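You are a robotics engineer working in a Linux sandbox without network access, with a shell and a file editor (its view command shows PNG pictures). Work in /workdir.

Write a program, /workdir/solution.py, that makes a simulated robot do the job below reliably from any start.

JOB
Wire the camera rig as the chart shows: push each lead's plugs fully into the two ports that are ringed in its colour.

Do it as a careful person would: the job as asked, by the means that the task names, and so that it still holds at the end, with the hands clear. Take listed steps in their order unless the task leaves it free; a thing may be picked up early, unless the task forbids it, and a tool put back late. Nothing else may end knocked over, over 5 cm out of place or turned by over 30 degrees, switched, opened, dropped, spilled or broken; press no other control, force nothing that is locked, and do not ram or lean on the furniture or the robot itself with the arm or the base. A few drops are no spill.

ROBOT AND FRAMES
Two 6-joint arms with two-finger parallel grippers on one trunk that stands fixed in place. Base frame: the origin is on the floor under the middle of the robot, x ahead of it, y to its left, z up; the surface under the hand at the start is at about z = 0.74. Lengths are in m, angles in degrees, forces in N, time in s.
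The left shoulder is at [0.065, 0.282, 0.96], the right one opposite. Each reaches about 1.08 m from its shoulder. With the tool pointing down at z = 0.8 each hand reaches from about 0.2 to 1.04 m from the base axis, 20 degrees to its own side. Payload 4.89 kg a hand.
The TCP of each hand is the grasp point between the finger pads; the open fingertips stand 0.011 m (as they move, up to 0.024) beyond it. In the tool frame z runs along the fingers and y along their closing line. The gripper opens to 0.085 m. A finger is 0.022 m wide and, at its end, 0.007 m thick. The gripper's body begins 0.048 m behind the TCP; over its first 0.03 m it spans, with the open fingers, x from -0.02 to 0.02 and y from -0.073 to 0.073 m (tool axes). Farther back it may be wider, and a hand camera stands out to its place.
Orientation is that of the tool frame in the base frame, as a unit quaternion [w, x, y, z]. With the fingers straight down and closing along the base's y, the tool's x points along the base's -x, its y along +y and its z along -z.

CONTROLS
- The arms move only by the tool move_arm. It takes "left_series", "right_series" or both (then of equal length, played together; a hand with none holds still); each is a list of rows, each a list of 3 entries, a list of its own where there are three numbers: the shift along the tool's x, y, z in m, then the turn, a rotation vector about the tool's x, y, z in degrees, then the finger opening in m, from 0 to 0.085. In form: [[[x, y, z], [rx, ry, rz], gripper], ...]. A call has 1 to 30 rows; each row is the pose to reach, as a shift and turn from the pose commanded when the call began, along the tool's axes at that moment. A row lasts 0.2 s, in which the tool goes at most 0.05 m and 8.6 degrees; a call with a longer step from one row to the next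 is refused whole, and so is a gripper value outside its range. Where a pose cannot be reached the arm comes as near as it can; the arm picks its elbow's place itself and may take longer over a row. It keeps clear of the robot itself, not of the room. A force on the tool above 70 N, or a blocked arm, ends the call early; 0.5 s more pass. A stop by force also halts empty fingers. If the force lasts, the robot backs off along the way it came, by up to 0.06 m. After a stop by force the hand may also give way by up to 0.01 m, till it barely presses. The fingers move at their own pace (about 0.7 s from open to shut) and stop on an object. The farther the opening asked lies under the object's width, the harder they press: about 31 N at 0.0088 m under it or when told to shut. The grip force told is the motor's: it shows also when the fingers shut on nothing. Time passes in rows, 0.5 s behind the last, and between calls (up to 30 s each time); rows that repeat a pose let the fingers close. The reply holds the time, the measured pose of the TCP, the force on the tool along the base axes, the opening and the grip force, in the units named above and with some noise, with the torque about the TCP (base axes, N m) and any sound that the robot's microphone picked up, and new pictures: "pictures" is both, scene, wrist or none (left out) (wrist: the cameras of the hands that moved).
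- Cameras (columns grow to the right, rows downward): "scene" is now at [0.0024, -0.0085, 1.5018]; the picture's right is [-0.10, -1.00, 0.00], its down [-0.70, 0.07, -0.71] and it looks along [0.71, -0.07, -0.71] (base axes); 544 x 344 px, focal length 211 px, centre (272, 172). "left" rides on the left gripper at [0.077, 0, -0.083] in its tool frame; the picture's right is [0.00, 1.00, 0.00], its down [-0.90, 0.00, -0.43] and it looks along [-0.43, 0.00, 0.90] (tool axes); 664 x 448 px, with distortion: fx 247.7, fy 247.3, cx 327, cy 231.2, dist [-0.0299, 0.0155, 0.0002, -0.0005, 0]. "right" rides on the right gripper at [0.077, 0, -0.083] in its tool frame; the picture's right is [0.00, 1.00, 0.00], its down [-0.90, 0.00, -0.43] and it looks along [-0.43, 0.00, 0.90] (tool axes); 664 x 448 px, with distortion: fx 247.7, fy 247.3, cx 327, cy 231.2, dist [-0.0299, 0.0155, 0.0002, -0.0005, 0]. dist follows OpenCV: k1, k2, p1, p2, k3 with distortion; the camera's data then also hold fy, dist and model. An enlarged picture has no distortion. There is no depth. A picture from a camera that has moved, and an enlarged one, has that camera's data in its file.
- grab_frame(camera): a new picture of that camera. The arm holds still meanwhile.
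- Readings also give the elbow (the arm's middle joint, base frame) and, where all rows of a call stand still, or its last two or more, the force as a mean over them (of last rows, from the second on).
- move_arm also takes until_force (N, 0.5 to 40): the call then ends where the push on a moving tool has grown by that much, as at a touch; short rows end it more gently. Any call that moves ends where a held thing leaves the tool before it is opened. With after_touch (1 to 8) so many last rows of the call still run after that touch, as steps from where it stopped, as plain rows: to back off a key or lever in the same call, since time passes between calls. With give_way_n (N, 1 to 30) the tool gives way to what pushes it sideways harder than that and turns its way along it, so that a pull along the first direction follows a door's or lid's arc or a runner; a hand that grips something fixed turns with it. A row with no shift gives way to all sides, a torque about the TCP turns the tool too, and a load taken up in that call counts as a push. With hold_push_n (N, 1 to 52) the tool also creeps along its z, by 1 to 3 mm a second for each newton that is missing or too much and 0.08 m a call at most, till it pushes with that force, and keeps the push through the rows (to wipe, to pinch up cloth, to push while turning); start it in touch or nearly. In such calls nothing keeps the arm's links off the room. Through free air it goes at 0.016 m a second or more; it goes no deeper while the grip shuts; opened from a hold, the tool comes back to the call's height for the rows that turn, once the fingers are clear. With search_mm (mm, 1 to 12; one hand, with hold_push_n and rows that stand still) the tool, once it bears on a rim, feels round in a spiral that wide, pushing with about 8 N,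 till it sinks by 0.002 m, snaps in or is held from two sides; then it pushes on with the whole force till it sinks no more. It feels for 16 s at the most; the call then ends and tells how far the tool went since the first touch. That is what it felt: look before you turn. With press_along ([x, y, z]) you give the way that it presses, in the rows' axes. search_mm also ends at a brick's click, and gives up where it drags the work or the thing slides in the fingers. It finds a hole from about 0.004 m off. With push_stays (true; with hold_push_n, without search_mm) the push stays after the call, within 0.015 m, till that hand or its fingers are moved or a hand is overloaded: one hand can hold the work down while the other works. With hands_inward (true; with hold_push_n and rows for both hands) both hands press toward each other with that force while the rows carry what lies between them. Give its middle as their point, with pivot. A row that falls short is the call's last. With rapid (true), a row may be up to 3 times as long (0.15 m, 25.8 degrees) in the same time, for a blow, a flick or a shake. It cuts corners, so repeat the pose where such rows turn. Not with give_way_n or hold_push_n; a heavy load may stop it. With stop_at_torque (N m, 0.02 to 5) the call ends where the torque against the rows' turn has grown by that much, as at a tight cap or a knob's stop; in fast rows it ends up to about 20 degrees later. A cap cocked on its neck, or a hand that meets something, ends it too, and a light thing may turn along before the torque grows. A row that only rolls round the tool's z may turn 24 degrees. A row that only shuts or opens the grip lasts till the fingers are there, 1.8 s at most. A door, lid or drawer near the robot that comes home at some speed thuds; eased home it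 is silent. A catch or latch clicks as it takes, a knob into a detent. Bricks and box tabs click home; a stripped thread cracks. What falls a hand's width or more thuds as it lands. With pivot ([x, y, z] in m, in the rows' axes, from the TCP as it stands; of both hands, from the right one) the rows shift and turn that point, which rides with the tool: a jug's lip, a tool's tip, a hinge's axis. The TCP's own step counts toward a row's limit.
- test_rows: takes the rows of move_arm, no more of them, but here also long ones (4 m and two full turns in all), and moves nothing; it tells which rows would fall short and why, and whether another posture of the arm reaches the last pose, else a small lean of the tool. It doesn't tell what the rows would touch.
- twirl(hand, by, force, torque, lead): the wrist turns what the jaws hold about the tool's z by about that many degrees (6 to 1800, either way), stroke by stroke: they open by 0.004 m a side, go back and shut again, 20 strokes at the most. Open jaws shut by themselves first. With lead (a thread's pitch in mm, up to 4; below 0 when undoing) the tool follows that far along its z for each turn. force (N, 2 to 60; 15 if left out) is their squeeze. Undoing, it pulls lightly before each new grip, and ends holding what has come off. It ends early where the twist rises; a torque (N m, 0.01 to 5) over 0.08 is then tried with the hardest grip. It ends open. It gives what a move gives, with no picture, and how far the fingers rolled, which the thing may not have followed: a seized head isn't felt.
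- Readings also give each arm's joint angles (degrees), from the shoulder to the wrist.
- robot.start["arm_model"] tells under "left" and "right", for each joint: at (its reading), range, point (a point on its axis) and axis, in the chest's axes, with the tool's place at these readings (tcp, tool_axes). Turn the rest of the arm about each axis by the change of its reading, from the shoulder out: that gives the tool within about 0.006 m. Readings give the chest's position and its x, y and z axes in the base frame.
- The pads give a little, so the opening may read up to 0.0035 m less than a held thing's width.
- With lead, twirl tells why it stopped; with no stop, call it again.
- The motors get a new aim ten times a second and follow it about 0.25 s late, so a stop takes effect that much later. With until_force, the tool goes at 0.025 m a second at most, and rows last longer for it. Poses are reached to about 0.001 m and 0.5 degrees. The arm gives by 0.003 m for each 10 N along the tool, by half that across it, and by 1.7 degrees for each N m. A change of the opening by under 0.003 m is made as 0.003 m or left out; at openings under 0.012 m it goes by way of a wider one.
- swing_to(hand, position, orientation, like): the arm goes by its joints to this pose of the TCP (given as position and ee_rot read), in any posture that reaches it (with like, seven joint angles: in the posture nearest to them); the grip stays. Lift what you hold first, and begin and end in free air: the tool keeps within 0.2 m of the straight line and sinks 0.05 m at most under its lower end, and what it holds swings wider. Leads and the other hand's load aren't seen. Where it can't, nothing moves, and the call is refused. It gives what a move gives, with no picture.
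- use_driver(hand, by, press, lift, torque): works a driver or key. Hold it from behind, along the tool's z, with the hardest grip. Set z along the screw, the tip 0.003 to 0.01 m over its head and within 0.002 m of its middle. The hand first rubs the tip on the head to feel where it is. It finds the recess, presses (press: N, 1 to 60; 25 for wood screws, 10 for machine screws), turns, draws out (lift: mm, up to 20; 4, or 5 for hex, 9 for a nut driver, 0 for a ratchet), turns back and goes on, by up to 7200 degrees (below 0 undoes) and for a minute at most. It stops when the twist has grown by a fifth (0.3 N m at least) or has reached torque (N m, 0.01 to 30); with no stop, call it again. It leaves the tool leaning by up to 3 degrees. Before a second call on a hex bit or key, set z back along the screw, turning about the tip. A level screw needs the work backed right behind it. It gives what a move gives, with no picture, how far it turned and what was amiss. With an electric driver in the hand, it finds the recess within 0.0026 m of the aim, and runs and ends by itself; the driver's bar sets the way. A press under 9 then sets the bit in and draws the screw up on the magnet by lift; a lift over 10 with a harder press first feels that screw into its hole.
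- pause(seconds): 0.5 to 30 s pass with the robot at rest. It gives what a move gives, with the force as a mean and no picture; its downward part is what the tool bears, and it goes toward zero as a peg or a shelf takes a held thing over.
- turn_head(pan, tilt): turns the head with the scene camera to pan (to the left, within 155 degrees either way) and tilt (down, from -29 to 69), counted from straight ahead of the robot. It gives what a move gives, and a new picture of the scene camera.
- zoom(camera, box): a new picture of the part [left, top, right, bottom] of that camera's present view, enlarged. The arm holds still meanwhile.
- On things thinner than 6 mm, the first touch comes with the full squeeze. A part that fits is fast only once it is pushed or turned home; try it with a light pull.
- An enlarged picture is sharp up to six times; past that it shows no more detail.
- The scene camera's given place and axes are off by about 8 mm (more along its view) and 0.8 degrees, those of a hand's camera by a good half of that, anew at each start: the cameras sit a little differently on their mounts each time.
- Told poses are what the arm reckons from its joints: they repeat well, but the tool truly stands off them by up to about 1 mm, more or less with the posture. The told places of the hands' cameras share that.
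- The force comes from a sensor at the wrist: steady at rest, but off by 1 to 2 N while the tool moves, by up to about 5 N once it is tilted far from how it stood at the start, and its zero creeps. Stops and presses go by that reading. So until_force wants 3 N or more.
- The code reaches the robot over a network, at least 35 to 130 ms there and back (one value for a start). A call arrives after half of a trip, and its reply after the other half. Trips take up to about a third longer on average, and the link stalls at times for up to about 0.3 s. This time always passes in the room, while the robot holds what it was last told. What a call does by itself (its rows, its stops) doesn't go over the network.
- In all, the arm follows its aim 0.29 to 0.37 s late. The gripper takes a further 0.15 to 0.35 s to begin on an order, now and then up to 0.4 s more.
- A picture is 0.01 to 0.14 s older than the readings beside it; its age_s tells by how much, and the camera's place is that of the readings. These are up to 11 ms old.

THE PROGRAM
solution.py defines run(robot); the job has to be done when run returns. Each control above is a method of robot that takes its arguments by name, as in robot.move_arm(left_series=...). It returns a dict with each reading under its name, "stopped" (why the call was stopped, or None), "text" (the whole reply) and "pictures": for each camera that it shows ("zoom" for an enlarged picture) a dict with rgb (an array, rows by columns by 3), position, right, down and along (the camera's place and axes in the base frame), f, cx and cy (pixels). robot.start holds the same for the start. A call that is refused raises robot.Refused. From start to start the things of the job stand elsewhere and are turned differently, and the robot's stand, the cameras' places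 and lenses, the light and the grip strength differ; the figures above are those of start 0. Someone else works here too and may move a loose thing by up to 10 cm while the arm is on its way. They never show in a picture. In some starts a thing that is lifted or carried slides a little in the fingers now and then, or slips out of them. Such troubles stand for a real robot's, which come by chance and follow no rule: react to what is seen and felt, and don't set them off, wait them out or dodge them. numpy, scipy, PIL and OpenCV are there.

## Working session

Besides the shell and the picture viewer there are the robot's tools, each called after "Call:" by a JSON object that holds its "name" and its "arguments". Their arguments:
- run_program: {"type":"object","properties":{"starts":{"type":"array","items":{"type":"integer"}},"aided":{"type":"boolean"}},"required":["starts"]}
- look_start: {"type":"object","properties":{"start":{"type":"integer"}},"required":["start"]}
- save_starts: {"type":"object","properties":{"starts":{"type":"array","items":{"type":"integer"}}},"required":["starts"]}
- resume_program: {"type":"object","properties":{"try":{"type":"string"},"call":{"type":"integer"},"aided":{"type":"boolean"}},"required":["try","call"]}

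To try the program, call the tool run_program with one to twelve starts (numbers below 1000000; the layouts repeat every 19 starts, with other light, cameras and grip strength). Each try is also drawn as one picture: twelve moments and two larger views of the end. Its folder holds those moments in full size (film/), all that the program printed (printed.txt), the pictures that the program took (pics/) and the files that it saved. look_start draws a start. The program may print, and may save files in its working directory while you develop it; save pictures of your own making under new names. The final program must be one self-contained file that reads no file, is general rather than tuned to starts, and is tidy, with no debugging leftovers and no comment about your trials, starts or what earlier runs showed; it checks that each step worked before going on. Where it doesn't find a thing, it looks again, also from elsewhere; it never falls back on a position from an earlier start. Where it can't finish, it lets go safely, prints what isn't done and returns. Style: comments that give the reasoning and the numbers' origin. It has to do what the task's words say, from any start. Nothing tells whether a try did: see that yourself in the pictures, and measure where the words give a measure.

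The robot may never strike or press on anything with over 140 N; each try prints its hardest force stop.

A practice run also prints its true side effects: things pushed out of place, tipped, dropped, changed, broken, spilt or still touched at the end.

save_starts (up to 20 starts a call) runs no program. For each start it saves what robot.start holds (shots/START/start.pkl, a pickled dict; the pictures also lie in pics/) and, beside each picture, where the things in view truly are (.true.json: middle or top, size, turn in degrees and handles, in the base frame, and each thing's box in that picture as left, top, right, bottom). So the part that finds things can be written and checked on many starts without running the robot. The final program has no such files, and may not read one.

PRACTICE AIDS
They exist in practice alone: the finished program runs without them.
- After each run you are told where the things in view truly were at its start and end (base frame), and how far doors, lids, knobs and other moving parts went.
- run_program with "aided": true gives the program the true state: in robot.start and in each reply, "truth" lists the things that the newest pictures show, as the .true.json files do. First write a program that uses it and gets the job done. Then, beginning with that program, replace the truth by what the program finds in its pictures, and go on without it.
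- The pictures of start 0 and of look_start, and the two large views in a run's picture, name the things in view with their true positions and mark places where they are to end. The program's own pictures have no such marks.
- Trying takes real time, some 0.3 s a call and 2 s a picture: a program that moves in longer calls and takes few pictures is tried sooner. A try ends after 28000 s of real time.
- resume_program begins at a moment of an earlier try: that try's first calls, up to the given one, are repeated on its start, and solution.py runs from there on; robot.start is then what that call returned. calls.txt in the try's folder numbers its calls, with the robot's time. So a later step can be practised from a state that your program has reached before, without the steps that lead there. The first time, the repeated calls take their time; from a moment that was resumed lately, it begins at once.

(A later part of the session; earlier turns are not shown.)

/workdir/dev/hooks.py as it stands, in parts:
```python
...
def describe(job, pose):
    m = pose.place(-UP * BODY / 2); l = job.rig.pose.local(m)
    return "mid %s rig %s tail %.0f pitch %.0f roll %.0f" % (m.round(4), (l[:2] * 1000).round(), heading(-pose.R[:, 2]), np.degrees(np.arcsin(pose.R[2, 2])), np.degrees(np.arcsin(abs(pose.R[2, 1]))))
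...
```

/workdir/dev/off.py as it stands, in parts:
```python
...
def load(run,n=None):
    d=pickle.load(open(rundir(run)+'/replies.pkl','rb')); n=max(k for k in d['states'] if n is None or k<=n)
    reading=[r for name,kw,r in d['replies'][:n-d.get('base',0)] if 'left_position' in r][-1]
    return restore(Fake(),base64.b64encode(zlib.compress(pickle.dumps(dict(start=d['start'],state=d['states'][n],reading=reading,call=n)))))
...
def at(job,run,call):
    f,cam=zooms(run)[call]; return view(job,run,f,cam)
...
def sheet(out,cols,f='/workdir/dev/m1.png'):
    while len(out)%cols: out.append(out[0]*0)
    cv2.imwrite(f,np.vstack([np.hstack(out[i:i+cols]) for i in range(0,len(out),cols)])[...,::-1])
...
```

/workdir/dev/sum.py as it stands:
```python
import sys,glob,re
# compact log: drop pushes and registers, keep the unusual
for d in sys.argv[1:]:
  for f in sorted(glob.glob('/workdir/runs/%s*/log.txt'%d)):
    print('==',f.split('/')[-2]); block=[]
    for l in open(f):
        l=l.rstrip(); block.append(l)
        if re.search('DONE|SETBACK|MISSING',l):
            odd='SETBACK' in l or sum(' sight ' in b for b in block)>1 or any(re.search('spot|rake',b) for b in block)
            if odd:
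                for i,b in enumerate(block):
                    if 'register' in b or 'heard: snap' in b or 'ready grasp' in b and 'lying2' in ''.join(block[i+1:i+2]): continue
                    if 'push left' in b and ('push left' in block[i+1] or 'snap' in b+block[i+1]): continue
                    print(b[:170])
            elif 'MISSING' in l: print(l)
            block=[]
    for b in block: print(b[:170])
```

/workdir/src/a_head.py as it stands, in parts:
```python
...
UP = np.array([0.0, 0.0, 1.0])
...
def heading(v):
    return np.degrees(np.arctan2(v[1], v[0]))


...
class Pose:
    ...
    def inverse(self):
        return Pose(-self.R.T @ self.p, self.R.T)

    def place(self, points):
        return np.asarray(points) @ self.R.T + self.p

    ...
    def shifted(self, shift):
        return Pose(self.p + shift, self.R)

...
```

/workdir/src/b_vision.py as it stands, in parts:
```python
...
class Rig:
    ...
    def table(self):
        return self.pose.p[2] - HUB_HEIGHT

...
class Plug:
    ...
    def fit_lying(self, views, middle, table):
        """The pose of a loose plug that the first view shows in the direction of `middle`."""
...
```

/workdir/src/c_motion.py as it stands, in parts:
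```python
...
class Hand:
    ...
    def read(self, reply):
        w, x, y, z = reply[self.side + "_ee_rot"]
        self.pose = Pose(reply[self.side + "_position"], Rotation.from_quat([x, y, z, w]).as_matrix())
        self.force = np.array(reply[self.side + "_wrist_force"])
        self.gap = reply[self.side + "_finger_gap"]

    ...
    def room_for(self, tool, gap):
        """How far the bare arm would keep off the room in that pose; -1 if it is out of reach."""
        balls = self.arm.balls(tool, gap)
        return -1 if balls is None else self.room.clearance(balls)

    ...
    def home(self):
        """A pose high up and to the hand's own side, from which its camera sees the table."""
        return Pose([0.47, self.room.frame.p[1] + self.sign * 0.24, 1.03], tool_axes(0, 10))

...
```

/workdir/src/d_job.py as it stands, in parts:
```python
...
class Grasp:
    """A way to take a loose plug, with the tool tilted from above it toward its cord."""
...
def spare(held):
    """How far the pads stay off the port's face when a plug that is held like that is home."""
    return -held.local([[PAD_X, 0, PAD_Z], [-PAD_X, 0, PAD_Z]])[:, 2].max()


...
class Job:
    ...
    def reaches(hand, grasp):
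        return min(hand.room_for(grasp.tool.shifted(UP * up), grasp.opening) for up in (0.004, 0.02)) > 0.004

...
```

```bash
cd /workdir && cat src/b_vision.py | sed -n 1,300p
```

```text
# ---------------------------------------------------------------- pictures

def sample(image, uv):
    """Bilinear values of a picture at an array of pixels; zero outside it."""
    flat = np.clip(uv.reshape(-1, 2), -9, 9999).astype(np.float32)
    padded = np.zeros((-(-len(flat) // 1024) * 1024, 2), np.float32)    # remap wants a 2D map
    padded[:len(flat)] = flat
    values = cv2.remap(image, padded.reshape(-1, 1024, 2), None, cv2.INTER_LINEAR)
    return values.reshape(-1, *image.shape[2:])[:len(flat)].reshape(uv.shape[:-1] + image.shape[2:])


def camera_pose(picture):
    axes = np.stack([picture["right"], picture["down"], picture["along"]], 1)
    return Pose(picture["position"], Rotation.from_matrix(axes).as_matrix())


class View:
    """A picture without distortion, and where it was taken from."""

    def __init__(self, picture, camera, mount_error=Pose()):
        self.camera = camera
        self.rgb = picture["rgb"].astype(np.float32) / 255
        self.hsv = cv2.cvtColor(cv2.GaussianBlur(self.rgb, (0, 0), 0.6), cv2.COLOR_RGB2HSV)
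        self.told = camera_pose(picture)
        self.pose = self.told @ mount_error
        self.f = picture["f"]
        self.centre = np.array([picture["cx"], picture["cy"]]) - 0.5    # to pixel indices
        self.size = np.array(self.rgb.shape[1::-1])
        self.masks = {}

    def project(self, points, pose=None):
        seen = (pose or self.pose).local(points)
        return seen[..., :2] / np.maximum(seen[..., 2:], 1e-3) * self.f + self.centre

    def rays(self, uv):
        flat = (np.asarray(uv) - self.centre) / self.f
        return unit(np.concatenate([flat, np.ones_like(flat[..., :1])], -1) @ self.pose.R.T)

    def at_height(self, uv, z):
        rays = self.rays(uv)
        return self.pose.p + rays * (z - self.pose.p[2]) / np.minimum(rays[..., 2:], -1e-3)

    def pixels_per_m(self, point):
        return self.f / self.pose.local(point)[2]

    def shows(self, uv, margin=0):
        return np.all((uv > margin) & (uv < self.size - 1 - margin), -1)

    def mask(self, colour, pale=False):
        """Where the picture has the colour; with `pale`, also at half its least saturation."""
        if (colour, pale) not in self.masks:
            low, high, saturation = COLOURS.get(colour, MAT)
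            hue, sat, value = np.moveaxis(self.hsv, -1, 0)
            # Black parts have a random hue, so some absolute colourfulness is asked for too.
            fits = ((hue - low) % 360 <= high - low) & (sat > saturation / (1 + pale)) & (sat * value > 0.06)
            self.masks[colour, pale] = fits.astype(np.float32)
        return self.masks[colour, pale]

    def without(self, image, solids):
        """The image with zeros where it shows the solids, each given by its corners."""
        image = image.copy()
        for points in solids:
            if self.pose.local(points)[:, 2].min() > 0.02:
                hull = cv2.convexHull(np.round(self.project(points)).astype(np.int32))
                cv2.fillConvexPoly(image, hull, 0)
        return image

    def from_above(self, image, middle, reach, cell):
        """The image laid on the level plane through `middle`, and the place of each cell."""
        steps = np.arange(-reach, reach, cell)
        grid = middle + np.stack(np.meshgrid(steps, steps, [0.0], indexing="ij"), -1)[:, :, 0]
        return sample(image, self.project(grid)), grid

    def edges(self, mask, uv, normals, reach):
        """Where the mask's colour ends along each outward normal, within `reach` pixels of uv."""
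        steps = np.arange(-np.ceil(reach) - 3, np.ceil(reach) + 3.1, 0.5)
        inside = sample(mask, uv[:, None] + steps[:, None] * normals[:, None])
        sums = np.cumsum(inside, 1)
        drop = (2 * sums[:, 6:-6] - sums[:, :-12] - sums[:, 12:]) / 6      # 3 px before - after
        best = np.argmax(drop - 0.2 * np.abs(steps[6:-6]) / reach, 1)
        rough = uv + (steps[6:-6][best] + 0.25)[:, None] * normals
        # The mask's border depends on its thresholds. The true edge lies where the blur has mixed
        # the colours of both sides equally; the sum of the inner colour's shares finds that place.
        across = np.arange(-3.5, 3.6, 0.5)
        profile = sample(self.rgb, rough[:, None] + across[:, None] * normals[:, None])
        inner, outer = profile[:, :2].mean(1), profile[:, -2:].mean(1)
        contrast = np.maximum(np.sum((inner - outer) ** 2, 1), 1e-6)
        share = np.einsum("nkc,nc->nk", profile - outer[:, None], inner - outer) / contrast[:, None]
        offset = np.clip(share, 0, 1).sum(1) * 0.5 - 3.75
        found = (drop[np.arange(len(uv)), best] > 0.7) & self.shows(rough, 4)
        return rough + offset[:, None] * normals, found


# ---------------------------------------------------------------- the rig

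def ring_blobs(view, z):
    """Colour and middle of each blob that would be a round ring if it lay at height z."""
    blobs = []
    for colour in COLOURS:
        mask = cv2.morphologyEx(view.mask(colour).astype(np.uint8), cv2.MORPH_CLOSE, np.ones((3, 3)))
        for contour in cv2.findContours(mask, cv2.RETR_EXTERNAL, cv2.CHAIN_APPROX_NONE)[0]:
            if len(contour) < 16:
                continue
            flat = view.at_height(contour[:, 0], z)[:, :2].astype(np.float32)
            middle, sides, _ = cv2.minAreaRect(flat)
            filled = cv2.contourArea(flat) > 0.6 * sides[0] * sides[1]      # a disc fills 0.79
            if filled and 1.35 * RING_RADIUS < min(sides) and max(sides) < 2.8 * RING_RADIUS:
                blobs.append((colour, np.array([*middle, z])))
    return blobs


def ring_rows(blobs):
    """The hub's and the devices' rings among the blobs, by (colour, row), or None.

    Of each colour the hub's ring is the nearest to the robot and the device's the next: the
    chart's dots lie behind both. Both rows have to come out straight.
    """
    if not blobs:
        return None
    middle = np.median([point for _, point in blobs], 0)
    rings = {}
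    for colour in COLOURS:
        points = [p for c, p in blobs if c == colour and np.linalg.norm(p - middle) < 0.25]
        if len(points) < 2:
            return None
        rings[colour, "hub"], rings[colour, "device"] = sorted(points, key=lambda p: p[0])[:2]
    for row in ("hub", "device"):
        points = np.array([rings[colour, row][:2] for colour in COLOURS])
        if np.linalg.svd(points - points.mean(0))[1][1] > 0.03:
            return None
    return rings


def ring_middle(view, colour, guess, reach):
    """The pixel at the middle of the ring within `reach` of `guess`; None if it does not show."""
    radii = np.hypot(*np.mgrid[-19:20, -19:20]) * 0.001
    inside = (radii > 0.008) & (radii < RING_RADIUS - 0.0005)      # the port itself is dark
    outside = (radii > RING_RADIUS + 0.001) & (radii < 0.019)
    flat, grid = view.from_above(view.mask(colour), guess, reach + 0.019, 0.001)
    scores = cv2.filter2D(flat, -1, inside / inside.sum() - outside / outside.sum())[19:-19, 19:-19]
    if scores.max() < 0.3:
        return None
    middle = grid[19:-19, 19:-19][np.unravel_index(scores.argmax(), scores.shape)]
    pixel, scale = view.project(middle), view.pixels_per_m(middle)
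    rim = view.project(middle + circle(RING_RADIUS, 40)) - pixel
    along = unit(np.roll(rim, -1, 0) - np.roll(rim, 1, 0))
    normals = along[:, ::-1] * [1, -1]
    normals *= np.sign(np.sum(normals * rim))
    seen, found = view.edges(view.mask(colour), pixel + rim, normals, max(2, 0.0025 * scale))
    # Shift and size are fitted to the rim; what plugs and cords hide of it is weighed out. The
    # size has to be free, since blur and colour cast swell or shrink a ring by about 1 %.
    terms = np.c_[normals, np.sum(normals * rim, 1)][found]
    offsets = np.sum(normals * (seen - pixel - rim), 1)[found]
    noise, step = max(0.25, 0.00012 * scale), np.zeros(3)
    for slack in (8, 4, 2, 1, 1, 1):
        weights = 1 / (1 + ((offsets - terms @ step) / (noise * slack)) ** 2)
        step = np.linalg.solve((terms.T * weights) @ terms + np.diag([1e-6, 1e-6, (noise / 0.01) ** 2]),
                               (terms.T * weights) @ offsets)
    return pixel + step[:2] if np.sum(np.abs(offsets - terms @ step) < 2 * noise) >= 22 else None


class Rig:
    """Where the rig stands, where its ports are on it, and which of them are plugged."""

    # Told tool poses are off by a few tenths of a mm with the posture, so each view is allowed a
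    # nudge of its own. The cameras' mounting errors are those that the task names.
    NUDGE = np.r_[[0.0004] * 3, np.radians([0.05] * 3)]
    MOUNT = np.r_[[0.005] * 3, np.radians([0.6] * 3)]
    SIGHT = 0.0001      # how well a ring's middle is seen

    def __init__(self, rings):
        self.plugged = set()
        self.set_rings(rings)

    def set_rings(self, rings):
        hub = np.array([rings[colour, "hub"] for colour in COLOURS])
        along = np.linalg.svd(hub[:, :2] - hub[:, :2].mean(0))[2][0]
        self.pose = Pose(hub.mean(0), turn(UP, heading(along * np.sign(along[1])) - 90))
        self.ports = {key: self.pose.local(point) for key, point in rings.items()}

    def port(self, key):
        return self.pose.place(self.ports[key])

    def home(self, key, yaw=0):
        """The pose of a plug that is home in the port, turned by `yaw` about its axis."""
        return Pose(self.port(key), self.pose.R @ turn(UP, yaw) @ TOOL_DOWN)

    def rings(self):
        return self.pose.place(list(self.ports.values()))

    def table(self):
        return self.pose.p[2] - HUB_HEIGHT

    def sightings(self, view, reach):
        """The numbers of the rings that a view shows, their pixels, and a pixel's weight."""
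        rings = self.rings()
        pixels = [ring_middle(view, key[0], ring, reach) if view.shows(view.project(ring)) else None
                  for key, ring in zip(self.ports, rings)]
        numbers = np.array([n for n, pixel in enumerate(pixels) if pixel is not None], int)
        weights = view.pose.local(rings[numbers])[:, 2:] / (view.f * self.SIGHT)
        return numbers, np.reshape([pixels[n] for n in numbers], (-1, 2)), weights

    @staticmethod
    def adjust(views, sightings, unpack, count):
        """Fit `count` unknowns of spread 1, which `unpack` turns into rings and camera poses."""
        def misfit(x, shares):
            rings, poses = unpack(x)
            errors = np.concatenate([
                (view.project(rings[numbers], pose) - pixels) * weights
                for view, pose, (numbers, pixels, weights) in zip(views, poses, sightings)])
            return np.r_[x, (errors * shares).ravel()]

        x, shares = np.zeros(count), 0.1
        for slack in (10, 3, 3):            # false sightings lose their weight from round to round
            x = least_squares(misfit, x, args=(shares,), method="lm").x
            errors = np.linalg.norm(misfit(x, 1)[count:].reshape(-1, 2), axis=1)
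            shares = 1 / np.sqrt(1 + (errors[:, None] / slack) ** 2)
        return x, errors < 4

    def calibrate(self, views):
        """Fit the rings and each camera's mounting error to views from several sides."""
        cameras = sorted({view.camera for view in views})
        for reach in (0.04, 0.005):
            sightings = [self.sightings(view, reach) for view in views]
            start = self.rings()
            first_nudge = start.size + 6 * len(cameras)

            def mounts(x):
                return dict(zip(cameras, x[start.size:first_nudge].reshape(-1, 6) * self.MOUNT))

            def unpack(x):
                mount, nudges = mounts(x), x[first_nudge:].reshape(-1, 6) * self.NUDGE
                return start + x[:start.size].reshape(-1, 3) * 0.03, [
                    view.told @ Pose.of(mount[view.camera] + nudge) for view, nudge in zip(views, nudges)]

            x, good = self.adjust(views, sightings, unpack, first_nudge + 6 * len(views))
            rings, poses = unpack(x)
            self.set_rings(dict(zip(self.ports, rings)))
            for view, pose in zip(views, poses):
                view.pose = pose
        counts = np.bincount(np.concatenate([s[0] for s in sightings])[good], minlength=len(self.ports))
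        note("calibrate", counts, [len(s[0]) for s in sightings], good.mean(), "nudges", np.abs(x[first_nudge:]).max().round(1), {c: np.r_[m[:3] * 1000, np.degrees(m[3:])].round(2) for c, m in mounts(x).items()})  #DEV
        if counts.min() < 3 or good.mean() < 0.85 or np.abs(x[first_nudge:]).max() > 4.5:
            raise Setback("the views of the rings do not agree")
        return {camera: Pose.of(mount) for camera, mount in mounts(x).items()}

    def register(self, views):
        """Fit the rig's place, and a nudge for each view, to the rings. True if they fit."""
        sightings = [self.sightings(view, 0.015) for view in views]
        local = np.array(list(self.ports.values()))
        if len({number for numbers, _, _ in sightings for number in numbers}) < 2:
            return False

        def stand(x):
            return self.pose @ Pose.of([x[0] * 0.01, x[1] * 0.01, 0, 0, 0, x[2] * 0.05])

        def unpack(x):
            nudges = x[3:].reshape(-1, 6) * self.NUDGE
            return stand(x).place(local), [v.pose @ Pose.of(nudge) for v, nudge in zip(views, nudges)]

        x, good = self.adjust(views, sightings, unpack, 3 + 6 * len(views))
        note("register", [len(s[0]) for s in sightings], int(good.sum()), "rig mm/deg", (x[:3] * [10, 10, 2.86]).round(2), "nudges", x[3:].round(1))  #DEV
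        if good.sum() < 2 or good.mean() < 0.6 or np.abs(x[3:]).max() > 5:
            return False
        for view, pose in zip(views, unpack(x)[1]):
            view.pose = pose
        self.pose = stand(x)
        return True

    def find_again(self, view):
        """Find a rig that was moved: try the poses that put two of its rings on two blobs."""
        blobs = ring_blobs(view, self.pose.p[2] + 0.005)
        pairs = [(self.ports[key], point) for colour, point in blobs
                 for key in self.ports if key[0] == colour]
        best, most = None, 2
        for (own_a, seen_a), (own_b, seen_b) in itertools.combinations(pairs, 2):
            span = np.linalg.norm(own_a - own_b)
            if span > 0.04 and abs(span - np.linalg.norm(seen_a - seen_b)) < 0.01:
                axes = turn(UP, heading(seen_b - seen_a) - heading(own_b - own_a))
                pose = Pose([*(seen_a - axes @ own_a)[:2], self.pose.p[2]], axes)
                misses = np.array([np.linalg.norm((pose.place(a) - b)[:2]) for a, b in pairs])
                votes = np.sum(np.maximum(0, 1 - (misses / 0.015) ** 2))
                if votes > most and pose.gap_to(self.pose)[1] < 45:
                    best, most = pose, votes
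        if best is None:
            return False
        before, self.pose = self.pose, best
        if self.register([view]):
            return True
        self.pose = before
        return False


# ---------------------------------------------------------------- the plugs

class Plug:
    """The shape of a colour's plugs.
```

```bash
cd /workdir && sed -n 300,530p src/b_vision.py
```

```text
    In a plug's frame the origin is the middle of the face that meets the port, z runs along
    the tip and y across the wider side.
    """

    def __init__(self, colour):
        self.colour = colour
        self.width, self.thickness, tip_width, self.tip = PLUGS[colour]
        self.flat = self.width > self.thickness
        if self.flat:                       # a box whose edges are rounded by 1.5 mm
            size = np.array([self.thickness, self.width, BODY])
            ball = unit(np.array([d for d in itertools.product((-1, 0, 1), repeat=3) if any(d)]))
            body = (around(-UP * BODY / 2, size / 2 - 0.0015)[:, None] + ball * 0.0015).reshape(-1, 3)
            tip = around(UP * self.tip / 2, np.array([0.0045, tip_width, self.tip]) / 2)
        else:
            body = np.r_[circle(self.width / 2, 32), circle(self.width / 2, 32) - BODY * UP]
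            tip = np.r_[circle(tip_width / 2, 12), circle(tip_width / 2, 12) + self.tip * UP]
        boot = np.r_[circle(0.004, 16) - BODY * UP, circle(0.00275, 16) - (BODY + BOOT) * UP]
        self.parts = [body, boot, tip]
        # A flat pattern (along, across) for the rough search: what is coloured, and what is not.
        side = self.width / 2 + (0.0035 if self.flat else 0.0025)
        self.coloured = np.array(
            [(s, t) for s in np.linspace(-0.002, 0.002 - BODY, 6) for t in (-0.004, 0, 0.004)]
            + [(-BODY - s, 0) for s in (0.002, 0.004, 0.006, 0.008, 0.010, 0.012)])
        self.plain = np.array(
            [(s, t) for s in np.linspace(-0.002, 0.002 - BODY, 6) for t in (-side, side)]
            + [(s, t) for s in (0.004, 0.007) for t in (-0.004, 0, 0.004)]
            + [(-BODY - s, t) for s in (0.005, 0.008) for t in (-0.006, 0.006)])

    @staticmethod
    def frame(face, axis, across):
        across = unit(across - axis * (across @ axis))
        return Pose(face, np.c_[np.cross(across, axis), across, axis])

    def mask(self, view):
        """Where a view has this colour. A flat face may mirror a lamp, and is then pale all over."""
        return view.mask(self.colour, pale=self.flat)

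    def likeness(self, views, faces, axes, hand=None):
        """For each guess, how well the pattern fits the colour: 1 at best, 0 for no likeness."""
        total = 0
        for view in views:
            sides = unit(np.cross(axes, faces - view.pose.p))
            shares = []
            for pattern in (self.coloured, self.plain):
                points = (faces[:, None] + pattern[:, :1] * axes[:, None]
                          + pattern[:, 1:] * sides[:, None])
                values = sample(self.mask(view), view.project(points))
                free = ~hand.hides(view, points) if hand else np.ones(values.shape)
                shares.append((values * free).sum(1) / np.maximum(free.sum(1), len(pattern) / 2))
            total = total + shares[0] - shares[1]
        return total / len(views)

    def search(self, views, middles, axes, hand=None, fixed=np.zeros(3)):
        """The best of the guesses at the body's middle and axis, improved by random steps that
        have no part along `fixed`. Gives the face's middle and the axis."""
        dice = np.random.default_rng(0)
        for spread in (1.0, 0.7, 0.45, 0.3, 0.15, 0):
            scores = self.likeness(views, middles + axes * BODY / 2, axes, hand)
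            kept = np.repeat(np.argsort(-scores)[:30], 30)
            steps = dice.normal(size=(2, len(kept), 3)) * spread
            steps -= (steps @ fixed)[..., None] * fixed
            steps[:, ::30] = 0
            middles, axes = middles[kept] + steps[0] * 0.002, unit(axes[kept] + steps[1] * 0.15)
        return middles[0] + axes[0] * BODY / 2, axes[0]

    def outline(self, view, pose, hand):
        """Points of the body's and the boot's silhouette that should show, and their normals."""
        corners = [view.project(pose.place(part)).astype(np.float32) for part in self.parts]
        hulls = [cv2.convexHull(uv, returnPoints=False)[:, 0] for uv in corners]
        scale = view.pixels_per_m(pose.p)
        points, normals = [], []
        for number in (0, 1):
            ring = np.r_[hulls[number], hulls[number][:1]]
            uv, solid = corners[number][ring], self.parts[number][ring]
            run = np.r_[0, np.cumsum(np.linalg.norm(np.diff(uv, axis=0), axis=1))]
            stops = np.arange(0, run[-1], 0.001 * scale)
            on_part = np.stack([np.interp(stops, run, column) for column in solid.T], 1)
            pixels = view.project(pose.place(on_part))
            ahead, behind = unit(np.roll(pixels, -1, 0) - pixels), unit(pixels - np.roll(pixels, 1, 0))
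            outward = unit(ahead + behind)[:, ::-1] * [1, -1]
            outward *= np.sign(np.sum(outward * (pixels - pixels.mean(0))))
            # Corners are blurred, the cord leaves the boot's end, and the parts cover each other.
            keep = (np.sum(ahead * behind, 1) > 0.8) & (on_part[:, 2] > 0.001 - BODY - BOOT)
            for other in [1 - number] + [2] * int(pose.local(view.pose.p)[2] > 0):
                hull = corners[other][hulls[other]]
                keep &= [cv2.pointPolygonTest(hull, tuple(p), True) < -0.0006 * scale for p in pixels]
            keep &= view.shows(pixels, 4)
            if hand and view.camera == hand.side:       # its sides are lost among the pads
                keep &= (on_part[:, 2] > -0.002) & (np.abs(outward[:, 0]) < 0.5)
            elif hand:
                keep &= ~hand.hides(view, pose.place(on_part))
            points.append(on_part[keep])
            normals.append(outward[keep])
        return np.concatenate(points), np.concatenate(normals)

    def fit(self, views, pose, freedom, hand=None, slack=0.0):
        """Fit the pose to the edges in the views; also gives the share of each outline that fits.

        The rows of `freedom` are the steps that the pose may take, each of a likely size. The
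        first view may be off against the others by about `slack`.
        """
        slacks = np.r_[slack * views[0].pixels_per_m(pose.p), np.zeros(len(views) - 1)]
        shift = np.zeros(2)
        for reach in (0.003, 0.0018, 0.001, 0.0007):
            marks, counts = [], []
            for view, off in zip(views, slacks):
                points, normals = self.outline(view, pose, hand)
                if len(points) < 3:
                    return pose, np.zeros(len(views))
                scale = view.pixels_per_m(pose.p)
                seen, found = view.edges(self.mask(view), view.project(pose.place(points)) + off * shift,
                                         normals, max(2, reach * scale))
                marks.append((points[found], seen[found], normals[found] / (scale * 0.0002)))
                counts.append(len(points))

            def errors(x):
                moved = pose @ Pose.of(x[2:] @ freedom)
                return np.concatenate([
                    np.sum((view.project(moved.place(points)) + off * x[:2] - seen) * normals, 1)
                    for view, off, (points, seen, normals) in zip(views, slacks, marks)])

            def misfit(x):                  # Cauchy's loss, so that false edges count for little
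                size = max(1, reach / 0.0008)
                scaled = errors(x) / size
                return np.r_[x[:2] * 2, x[2:], size * np.sign(scaled) * np.sqrt(np.log1p(scaled ** 2))]

            x = least_squares(misfit, np.r_[shift, np.zeros(len(freedom))], max_nfev=15).x
            good = np.abs(errors(x)) < 2
            pose, shift = pose @ Pose.of(x[2:] @ freedom), x[:2]
        good = np.split(good, np.cumsum([len(points) for points, _, _ in marks])[:-1])
        self.last = marks, good, counts  #DEV
        return pose, np.array([g.sum() for g in good]) / np.maximum(counts, 25)

    def fit_held(self, views, hand, held):
        """The pose of the plug between the pads, where it was last known to be `held`.

        The first view is the holding hand's own. The plug may have slid and swivelled, but only
        in the pads' plane, and that shows in the other views, which are from the side.
        """
        closing = hand.tool.R[:, 1]
        tool = hand.tool.shifted(hand.middle(views[0]) * closing)
        dice, count = np.random.default_rng(0), 4000
        spread = dice.choice([0.15, 0.4, 1], (count, 1)) * [1, 0, 1]
        middles = held.place(-UP * BODY / 2) * [1, 0, 1] + dice.normal(size=(count, 3)) * spread * 0.008
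        axes = unit(held.R[:, 2] + dice.normal(size=(count, 3)) * spread * 0.6)
        face, axis = self.search(views, tool.place(middles), axes @ tool.R.T, hand, closing)
        pose = self.frame(face, axis, closing if abs(held.R[1, 1]) > 0.7 else np.cross(closing, axis))
        across = closing @ pose.R
        freedom = np.array([[*np.cross(across, UP) * 0.004, 0, 0, 0], [*UP * 0.004, 0, 0, 0],
                            [0, 0, 0, *across * 0.15]])
        pose, shares = self.fit(views, pose, freedom, hand)
        return pose, shares[1:].sum()

    def fit_lying(self, views, middle, table):
        """The pose of a loose plug that the first view shows in the direction of `middle`."""
        dice, count = np.random.default_rng(0), 12000
        # Most lie level on the table or a tray; some lie higher, or lean on something.
        raised = dice.random(count) < 0.5
        heights = table + np.where(raised, dice.uniform(0.006, 0.06, count), 0.009)
        ray = middle - views[0].pose.p
        middles = views[0].pose.p + np.outer((heights - views[0].pose.p[2]) / ray[2], ray)
        middles[:, :2] += dice.normal(size=(count, 2)) * 0.003
        yaws = dice.uniform(0, 2 * np.pi, count)
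        axes = unit(np.c_[np.cos(yaws), np.sin(yaws), raised * dice.normal(size=count) * 0.6])
        face, axis = self.search(views, middles, axes)
        level = self.frame(face, axis, np.cross(UP, axis))
        rolls = (0, 90, 45, 135) if self.flat else (0,)
        freedom = np.diag([0.004] * 3 + [0.15, 0.15, 0.3])[:6 if self.flat else 5]
        slack = 0.0007 * (len(views) > 1)           # two postures of the arm agree to about that
        fits = [self.fit(views, level @ Pose(R=turn(UP, roll)), freedom, slack=slack) for roll in rolls]
        pose, shares = max(fits, key=lambda fit: fit[1].sum())
        return pose, shares.min()

    def fit_standing(self, views, home):
        """How far a plug stands out of its port, and how many outlines' worth of edges say so."""
        views = [view for view in views if view.shows(view.project(home.p + UP * BODY), 20)]
        if not views:
            return 0, 0
        freedom = np.diag([0.0001, 0.0001, 0.002, 0.003, 0.003, 0.01])
        fits = [self.fit(views, home.shifted(UP * out), freedom) for out in np.arange(0, self.tip, 0.003)]
        pose, shares = max(fits, key=lambda fit: fit[1].sum())
        return pose.p[2] - home.p[2], shares.sum()

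    def blobs(self, view, middle, reach, hidden):
        """Middles of the blobs near `middle` that are as thick as a body, the likeliest first.

        What lies behind the `hidden` solids is left out.
        """
        flat, grid = view.from_above(view.without(self.mask(view), hidden), middle, reach, 0.001)
        disc = cv2.getStructuringElement(cv2.MORPH_ELLIPSE, (8, 8))      # a cord is 4 mm thick
        thick = cv2.morphologyEx((flat > 0.5).astype(np.uint8), cv2.MORPH_OPEN, disc)
        count, labels = cv2.connectedComponents(thick)
        body_area, blobs = self.width * BODY * 1e6, []
        for label in range(1, count):
            cells = grid[labels == label]
            if 0.25 * body_area < len(cells) < 3.5 * body_area:
                blobs.append((abs(np.log(len(cells) / body_area)), cells.mean(0)))
        return [point for _, point in sorted(blobs, key=lambda blob: blob[0])]


class Fingers:
    """Two fingers as they stand: where their own camera sees them, and what they hide."""

    def __init__(self, side, tool, gap):
        self.side, self.tool, self.gap = side, tool, gap

    def middle(self, view):
        """How far along the closing line their own camera sees their plane of symmetry.

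        The plug's own edges do not serve for this, because the pads mirror its colour.
        """
        step, half = 0.00005, round((self.gap / 2 + 0.009) / 0.00005)
        across = np.arange(-half - 40, half + 41) * step
        points = [[(PAD_X, y, z) for y in across] for z in np.arange(0.004, 0.021, 0.0005)]
        strip = cv2.GaussianBlur(sample(view.rgb, view.project(self.tool.place(points))), (0, 0), 3)
        edges = np.sqrt(np.linalg.norm(np.gradient(strip, axis=1), axis=2)).mean(0)
        windows = [edges[n:n + 2 * half + 1] for n in range(81)]
        self.scores = [np.corrcoef(window, window[::-1])[0, 1] for window in windows]  #DEV
        return (np.argmax([np.corrcoef(window, window[::-1])[0, 1] for window in windows]) - 40) * step

    def hides(self, view, points):
        if view.camera == self.side:        # a hand's own camera looks along the gap
            return np.zeros(points.shape[:-1], bool)
        eye, points = self.tool.local(view.pose.p), self.tool.local(points)
        hidden = np.zeros(points.shape[:-1], bool)
        for depth in (0.0, 0.007, 0.014):   # through the nearer finger, with a margin of 1.5 mm
            y = np.sign(eye[1]) * (self.gap / 2 + depth)
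            met = points + (eye - points) * ((y - points[..., 1:2]) / (eye[1] - points[..., 1:2]))
            hidden |= (np.abs(met[..., 0]) < PAD_X + 0.0015) & (met[..., 2] < PAD_Z + 0.0015)
        return hidden
```

```bash
cd /workdir && cat > dev/t9.py <<'E'
exec(open('/workdir/dev/off.py').read())
for R,c1,c2 in (((12,1),169,171),((12,8),171,173)):
    job=load(R,c1); plug=job.plugs['green']; key=('green','hub'); hand=job.hands[1]
    print(R, job.rig.pose.p, heading(job.rig.pose.R[:,0]), job.rig.ports[key], job.rig.ports['green','device'], job.rig.plugged)
    v1,v2=at(job,R,c1),at(job,R,c2)
    blob=job.rig.pose.place([.06,-.34,-.03])
    pose,share=plug.fit_lying([v1,v2],blob,job.rig.table()); print(describe(job,pose),share)
    for tilt in (30,35,40,45,50,55,60,65,70):
        g=Grasp(plug,pose,tilt,0.02)
        out=[]
        for h in job.hands:
          for yaw in (0,180):
            tool=job.rig.home(key,yaw)@g.held.inverse()
            out.append((h.side[0],round(heading(tool.R[:,2])),round(h.room_for(tool.shifted(UP*.008),plug.width)*1000)))
        print(tilt,'reach',job.reaches(hand,g),round(hand.room_for(g.tool.shifted(UP*.004),g.opening)*1000,1),'spare %.1f'%(spare(g.held)*1000),out)
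E
python3 dev/t9.py
```

```text
(12, 1) [ 0.6704 -0.0383  0.7803] -2.1584720330520417 [0.    0.066 0.   ] [ 0.1141 -0.1361  0.012 ] {('yellow', 'device'), ('orange', 'device'), ('green', 'device'), ('purple', 'device'), ('red', 'device'), ('blue', 'device')}
mid [ 0.7267 -0.3778  0.7501] rig [  69. -337.] tail 44 pitch -1 roll 89 0.9166666666666666
30 reach True 11.0 spare 4.1 [('l', -92, 14), ('l', 88, -5), ('r', -92, -1000), ('r', 88, -5)]
35 reach False -3.6 spare 4.0 [('l', -92, 14), ('l', 88, 7), ('r', -92, -1000), ('r', 88, 7)]
40 reach False -19.3 spare 4.1 [('l', -92, 14), ('l', 88, 14), ('r', -92, -1000), ('r', 88, 14)]
45 reach False -34.6 spare 4.4 [('l', -92, 14), ('l', 88, 14), ('r', -92, 14), ('r', 88, 14)]
50 reach False -49.3 spare 4.9 [('l', -92, 15), ('l', 88, 15), ('r', -92, 15), ('r', 88, 15)]
55 reach False -63.2 spare 5.4 [('l', -92, 15), ('l', 88, 15), ('r', -92, 15), ('r', 88, 15)]
60 reach False -76.3 spare 5.8 [('l', -92, 16), ('l', 88, 16), ('r', -92, 16), ('r', 88, 16)]
65 reach False -88.2 spare 6.1 [('l', -92, 16), ('l', 88, 16), ('r', -92, 16), ('r', 88, 16)]
70 reach False -1000 spare 5.9 [('l', -92, 15), ('l', 88, 15), ('r', -92, 15), ('r', 88, 15)]
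(12, 8) [0.7861 0.0623 0.7797] 0.1756440979947031 [ 0.      0.066  -0.0001] [ 0.1142 -0.1361  0.012 ] {('yellow', 'device'), ('orange', 'device'), ('green', 'device'), ('purple', 'device'), ('red', 'device'), ('blue', 'device')}
mid [ 0.8424 -0.2804  0.7502] rig [  55. -343.] tail 48 pitch -1 roll 89 0.8857142857142857
30 reach True 11.6 spare 4.1 [('l', -89, 14), ('l', 91, -1000), ('r', -89, -1000), ('r', 91, -5)]
35 reach False -1000 spare 4.0 [('l', -89, 14), ('l', 91, 7), ('r', -89, -1000), ('r', 91, 7)]
40 reach False -1000 spare 4.1 [('l', -89, 14), ('l', 91, 14), ('r', -89, -1000), ('r', 91, 14)]
45 reach False -1000 spare 4.4 [('l', -89, 14), ('l', 91, 14), ('r', -89, -1000), ('r', 91, 14)]
50 reach False -1000 spare 4.9 [('l', -89, 15), ('l', 91, 15), ('r', -89, -1000), ('r', 91, 15)]
55 reach False -1000 spare 5.4 [('l', -89, 15), ('l', 91, 15), ('r', -89, -1000), ('r', 91, 15)]
60 reach False -1000 spare 5.8 [('l', -89, 16), ('l', 91, 16), ('r', -89, -1000), ('r', 91, 16)]
65 reach False -1000 spare 6.1 [('l', -89, 16), ('l', 91, 16), ('r', -89, -1000), ('r', 91, 16)]
70 reach False -1000 spare 5.9 [('l', -89, 15), ('l', 91, 15), ('r', -89, -1000), ('r', 91, 15)]
```

```bash
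cd /workdir && cat > dev/t9.py <<'E'
exec(open('/workdir/dev/off.py').read())
out=[]
for R,c in (((12,1),168),((12,8),170)):
    job=load(R,c); v=at(job,R,c); out.append((v.rgb*255).astype(np.uint8))
sheet(out,2)
E
python3 dev/t9.py; for s in 2 4 7; do python3 dev/sum.py 012_start$s | cut -c1-190; done
```

```text
== 012_start2
 170.5 #125 lying orange right mid [ 0.7049 -0.2621  0.7516] rig [ -30. -310.] tail -0 pitch -0 roll 0 share 1.00
 173.0 #127 lying2 orange mid [ 0.705  -0.2621  0.7508] rig [ -30. -310.] tail -0 pitch -11 roll 0 share 0.93
 173.0 #127 ready grasp tilt 50 back 20.0 spare 5.1 depth 0.00
 176.3 #129 descent short -2.9 miss [ 0.2 -0.3 -2.9] z 4.8 [-1.4  1.  -1.7]
 185.8 #136 sight ('orange', 'device') share 0.97 moved in hand [ 2.2  0.1 -0.1] [ 0.  11.2  0. ] y 0.1 spare 2.8
 188.0 #139 sight ('orange', 'device') share 0.97 moved in hand [ 0.1 -0.2 -0.2] [-0.  0. -0.] y -0.1 spare 2.7
 202.7 #150 DONE ('orange', 'device')
 235.6 #176 lying green right mid [ 0.7943 -0.2966  0.749 ] rig [  60. -342.] tail 43 pitch -2 roll 5 share 0.99
 238.2 #178 lying2 green mid [ 0.7931 -0.2975  0.7493] rig [  59. -342.] tail 42 pitch -1 roll 2 share 0.93
 238.2 #178 ready grasp tilt 30 back 21.0 spare 4.7 depth 0.00
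 241.9 #180    call right 5 stopped in row 5 (right hand): the force on the tool changed by as muc [] F [-1.1  1.1  0.5] gap 0.0231
 241.9 #180 descent short -0.1 miss [ 0.6  0.  -0.1] z 4.8 [-1.1  1.1  0.5]
 255.2 #188 sight ('green', 'hub') share 0.00 moved in hand [-1.  -0.3 -2.5] [ 0.   1.9 -0. ] y -0.3 spare 2.3
  0.  -0.6  0.  -0. ]
 257.1 #191 sight ('green', 'hub') share 0.00 moved in hand [ 1.1 -0.4  0.1] [-0.   6.4 -0. ] y -0.4 spare 4.5
 -0.3  0.1 -0.2 -0.1  0.2  1.5  0.3 -0.8  0.5 -0.3]
 259.3 #194 sight ('green', 'hub') share 0.00 moved in hand [ 3.7 -0.2 -4.3] [-0.  12.9  0. ] y -0.2 spare 0.1
 259.3 #194 SETBACK the hub's green plug the plug and its ring could not be made out
 539.6 #373 MISSING []
== 012_start4
 225.0 #169 lying green right mid [ 0.7204 -0.395   0.7548] rig [  44. -337.] tail 46 pitch 0 roll 87 share 1.00
 227.9 #171 lying2 green mid [ 0.7212 -0.3959  0.7516] rig [  45. -338.] tail 47 pitch -1 roll 88 share 0.96
 227.9 #171 ready grasp tilt 35 back 21.0 spare 5.0 depth 0.00
 231.4 #173 descent short -2.5 miss [-0.  -0.6 -2.5] z 4.3 [1.2 0.2 1.6]
 245.7 #181 sight ('green', 'hub') share 0.84 moved in hand [ 0.5 -0.3 -1.6] [-1.4  0.  -0. ] y -0.5 spare 2.7
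 248.4 #182 SETBACK the hub's green plug the hand has no clear way
 298.2 #215 lying blue left mid [0.704  0.2944 0.7522] rig [ 53. 353.] tail -44 pitch -2 roll 8 share 1.00
 300.9 #217 lying2 blue mid [0.7046 0.2956 0.751 ] rig [ 54. 354.] tail -43 pitch -1 roll 4 share 0.95
 300.9 #217 ready grasp tilt 35 back 21.0 spare 4.8 depth 0.00
 304.6 #219    call left 5 stopped in row 5 (left hand): the force on the tool changed by as much [] F [ 0.4 -1.2  0.7] gap 0.0232
 304.6 #219 descent short -1.1 miss [ 0.3 -0.1 -1.1] z 5.6 [ 0.4 -1.2  0.7]
 312.5 #223 SETBACK the hub's blue plug the hand has no clear way
 319.2 #225    call left 6 stopped in row 6 (left hand): the force on the tool changed by as much [] F [ 0.3 -1.   1.1] gap 0.016
 319.2 #225 put down short 4.4
 324.0 #230 lying blue left mid [0.7032 0.2938 0.7515] rig [ 53. 352.] tail -43 pitch -2 roll 7 share 1.00
 326.8 #232 lying2 blue mid [0.7037 0.2952 0.7503] rig [ 53. 353.] tail -43 pitch -1 roll 3 share 0.93
 326.8 #232 ready grasp tilt 35 back 21.0 spare 4.7 depth 0.00
 330.3 #234    call left 5 stopped in row 5 (left hand): the force on the tool changed by as much [] F [ 1.  -1.2  1.3] gap 0.0236
 330.3 #234 descent short -0.6 miss [ 0.  -0.1 -0.6] z 5.4 [ 1.  -1.2  1.3]
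 338.5 #238 SETBACK the hub's blue plug the hand has no clear way
 345.2 #240    call left 6 stopped in row 6 (left hand): the force on the tool changed by as much [] F [ 0.5 -0.8  1.3] gap 0.016
 345.2 #240 put down short 4.5
 350.0 #245 lying blue left mid [0.7028 0.2929 0.7517] rig [ 52. 351.] tail -43 pitch -2 roll 7 share 1.00
 352.9 #247 lying2 blue mid [0.7033 0.2942 0.7506] rig [ 53. 353.] tail -43 pitch -1 roll 3 share 0.95
 352.9 #247 ready grasp tilt 35 back 21.0 spare 4.7 depth 0.00
 356.6 #249    call left 5 stopped in row 5 (left hand): the force on the tool changed by as much [] F [ 0.7 -1.   1.1] gap 0.0232
 356.6 #249 descent short -1.1 miss [-0.2 -0.1 -1.1] z 5.3 [ 0.7 -1.   1.1]
 364.6 #253 SETBACK the hub's blue plug the hand has no clear way
 371.2 #255    call left 6 stopped in row 6 (left hand): the force on the tool changed by as much [] F [ 0.6 -2.   1.5] gap 0.016
 371.2 #255 put down short 4.0
 376.5 #260 lying blue left mid [0.7021 0.292  0.7521] rig [ 51. 350.] tail -44 pitch -2 roll 7 share 1.00
 379.2 #262 lying2 blue mid [0.7028 0.2934 0.7508] rig [ 52. 352.] tail -43 pitch -1 roll 3 share 0.98
 379.2 #262 ready grasp tilt 35 back 21.0 spare 4.7 depth 0.00
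 382.9 #264    call left 5 stopped in row 5 (left hand): the force on the tool changed by as much [] F [ 0.2 -0.8  1.7] gap 0.0232
 382.9 #264 descent short -1.0 miss [ 0.1 -0.6 -1. ] z 5.6 [ 0.2 -0.8  1.7]
 390.9 #268 SETBACK the hub's blue plug the hand has no clear way
 604.0 #407 MISSING []
== 012_start7
 218.5 #170 lying green right mid [ 0.7313 -0.3927  0.7484] rig [  66. -346.] tail 45 pitch -4 roll 8 share 1.00
 221.1 #172 lying2 green mid [ 0.7304 -0.393   0.7484] rig [  65. -346.] tail 44 pitch -1 roll 2 share 0.94
 221.1 #172 ready grasp tilt 30 back 21.0 spare 4.7 depth 0.00
 224.5 #174    call right 5 stopped in row 5 (right hand): the force on the tool changed by as muc [] F [0.2 0.  0.3] gap 0.0236
 224.5 #174 descent short 0.2 miss [ 0.  -0.1  0.2] z 4.8 [0.2 0.  0.3]
 237.5 #182 sight ('green', 'hub') share 0.00 moved in hand [ 1.6 -0.4  0.1] [-0.   1.9  0. ] y -0.4 spare 4.4
  0.7  0.2 -0.4 -0.1]
 239.3 #185 sight ('green', 'hub') share 0.00 moved in hand [ 0.7 -0.4  0.2] [-0.   1.7  0. ] y -0.4 spare 4.5
  0.1  0.1 -0.2  0.1 -0.6  0.4  1.1 -0.3 -0.2 -0.4]
 241.3 #188 sight ('green', 'hub') share 0.00 moved in hand [ 3.1 -0.3 -3.4] [ 0.   6.4 -0. ] y -0.3 spare 0.6
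 241.3 #188 SETBACK the hub's green plug the plug and its ring could not be made out
 290.2 #220 lying blue left mid [0.7381 0.2997 0.7508] rig [ 47. 346.] tail -45 pitch -2 roll 5 share 1.00
 292.9 #222 lying2 blue mid [0.7385 0.3005 0.7496] rig [ 48. 347.] tail -45 pitch -1 roll 1 share 0.93
 292.9 #222 ready grasp tilt 35 back 21.0 spare 4.6 depth 0.00
 296.4 #224 descent short -1.5 miss [-0.1 -0.1 -1.5] z 4.5 [-0.2 -0.1  0.3]
 310.0 #232 sight ('blue', 'hub') share 0.00 moved in hand [ 3.8  0.2 -4. ] [ 0.   6.9 -0. ] y 0.2 spare -0.0
  0.1 -0.1 -0.5 -0.2]
 311.7 #235 sight ('blue', 'hub') share 0.00 moved in hand [ 2.2  0.  -3.9] [-0.   4.8 -0. ] y 0.0 spare 0.0
  0.   0.  -0.2 -0.  -0.4  0.1  0.3 -0.5 -0.  -0.5]
 313.9 #238 sight ('blue', 'hub') share 0.00 moved in hand [ 1.7  0.  -4.1] [-0.  3.  0.] y 0.0 spare 0.1
 313.9 #238 SETBACK the hub's blue plug the plug and its ring could not be made out
 321.0 #240    call left 6 stopped in row 6 (left hand): the force on the tool changed by as much [] F [-0.3 -0.3  1.1] gap 0.016
 321.0 #240 put down short 4.3
 326.1 #245 lying blue left mid [0.7386 0.2997 0.7507] rig [ 48. 346.] tail -46 pitch -2 roll 6 share 0.97
 328.8 #247 lying2 blue mid [0.7389 0.3007 0.7496] rig [ 48. 347.] tail -45 pitch -1 roll 1 share 0.94
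 328.8 #247 ready grasp tilt 35 back 21.0 spare 4.6 depth 0.00
 332.3 #249    call left 5 stopped in row 5 (left hand): the force on the tool changed by as much [] F [-0.6 -0.6  0.4] gap 0.0228
 332.3 #249 descent short -1.5 miss [ 0.   0.1 -1.5] z 4.5 [-0.6 -0.6  0.4]
 341.5 #256 sight ('blue', 'hub') share 0.00 moved in hand [ 3.   0.2 -3.8] [0.  4.9 0. ] y 0.2 spare 0.4
  0.   0.2 -0.6 -0.2]
 343.2 #259 sight ('blue', 'hub') share 0.00 moved in hand [ 1.7  0.1 -3.9] [-0.   4.2  0. ] y 0.1 spare 0.3
  0.1  0.1 -0.2  0.  -0.8 -0.1  0.4 -0.2 -0.3 -0.5]
 345.4 #262 sight ('blue', 'hub') share 0.00 moved in hand [ 1.4  0.1 -6.9] [-0.   5.2  0. ] y 0.1 spare -2.9
 345.4 #262 SETBACK the hub's blue plug the plug and its ring could not be made out
 352.4 #264    call left 6 stopped in row 6 (left hand): the force on the tool changed by as much [] F [-0.2 -0.7  1. ] gap 0.016
 352.4 #264 put down short 4.4
 357.7 #269 lying blue left mid [0.7384 0.3004 0.7508] rig [ 48. 347.] tail -46 pitch -1 roll 6 share 1.00
 360.7 #271 lying2 blue mid [0.7389 0.3008 0.7494] rig [ 48. 347.] tail -45 pitch -1 roll 1 share 0.92
 360.7 #271 ready grasp tilt 35 back 21.0 spare 4.6 depth 0.00
 364.2 #273    call left 5 stopped in row 5 (left hand): the force on the tool changed by as much [] F [-0.3 -0.4  1. ] gap 0.0236
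 364.2 #273 descent short -1.5 miss [ 0.4 -0.1 -1.5] z 4.2 [-0.3 -0.4  1. ]
 373.4 #280 sight ('blue', 'hub') share 0.00 moved in hand [ 2.4  0.  -3.6] [0. 5. 0.] y 0.0 spare 0.7
  0.   0.3 -0.8 -0.2]
 375.1 #283 sight ('blue', 'hub') share 0.00 moved in hand [ 2.5  0.1 -3.7] [0. 5. 0.] y 0.1 spare 0.7
  0.1  0.1 -0.2 -0.  -0.5 -0.1  0.4 -0.3 -0.2 -0.4]
 377.3 #286 sight ('blue', 'hub') share 0.00 moved in hand [ 2.4  0.  -6.7] [ 0.   6.6 -0. ] y 0.0 spare -2.5
 377.3 #286 SETBACK the hub's blue plug the plug and its ring could not be made out
 584.3 #427 MISSING []
```

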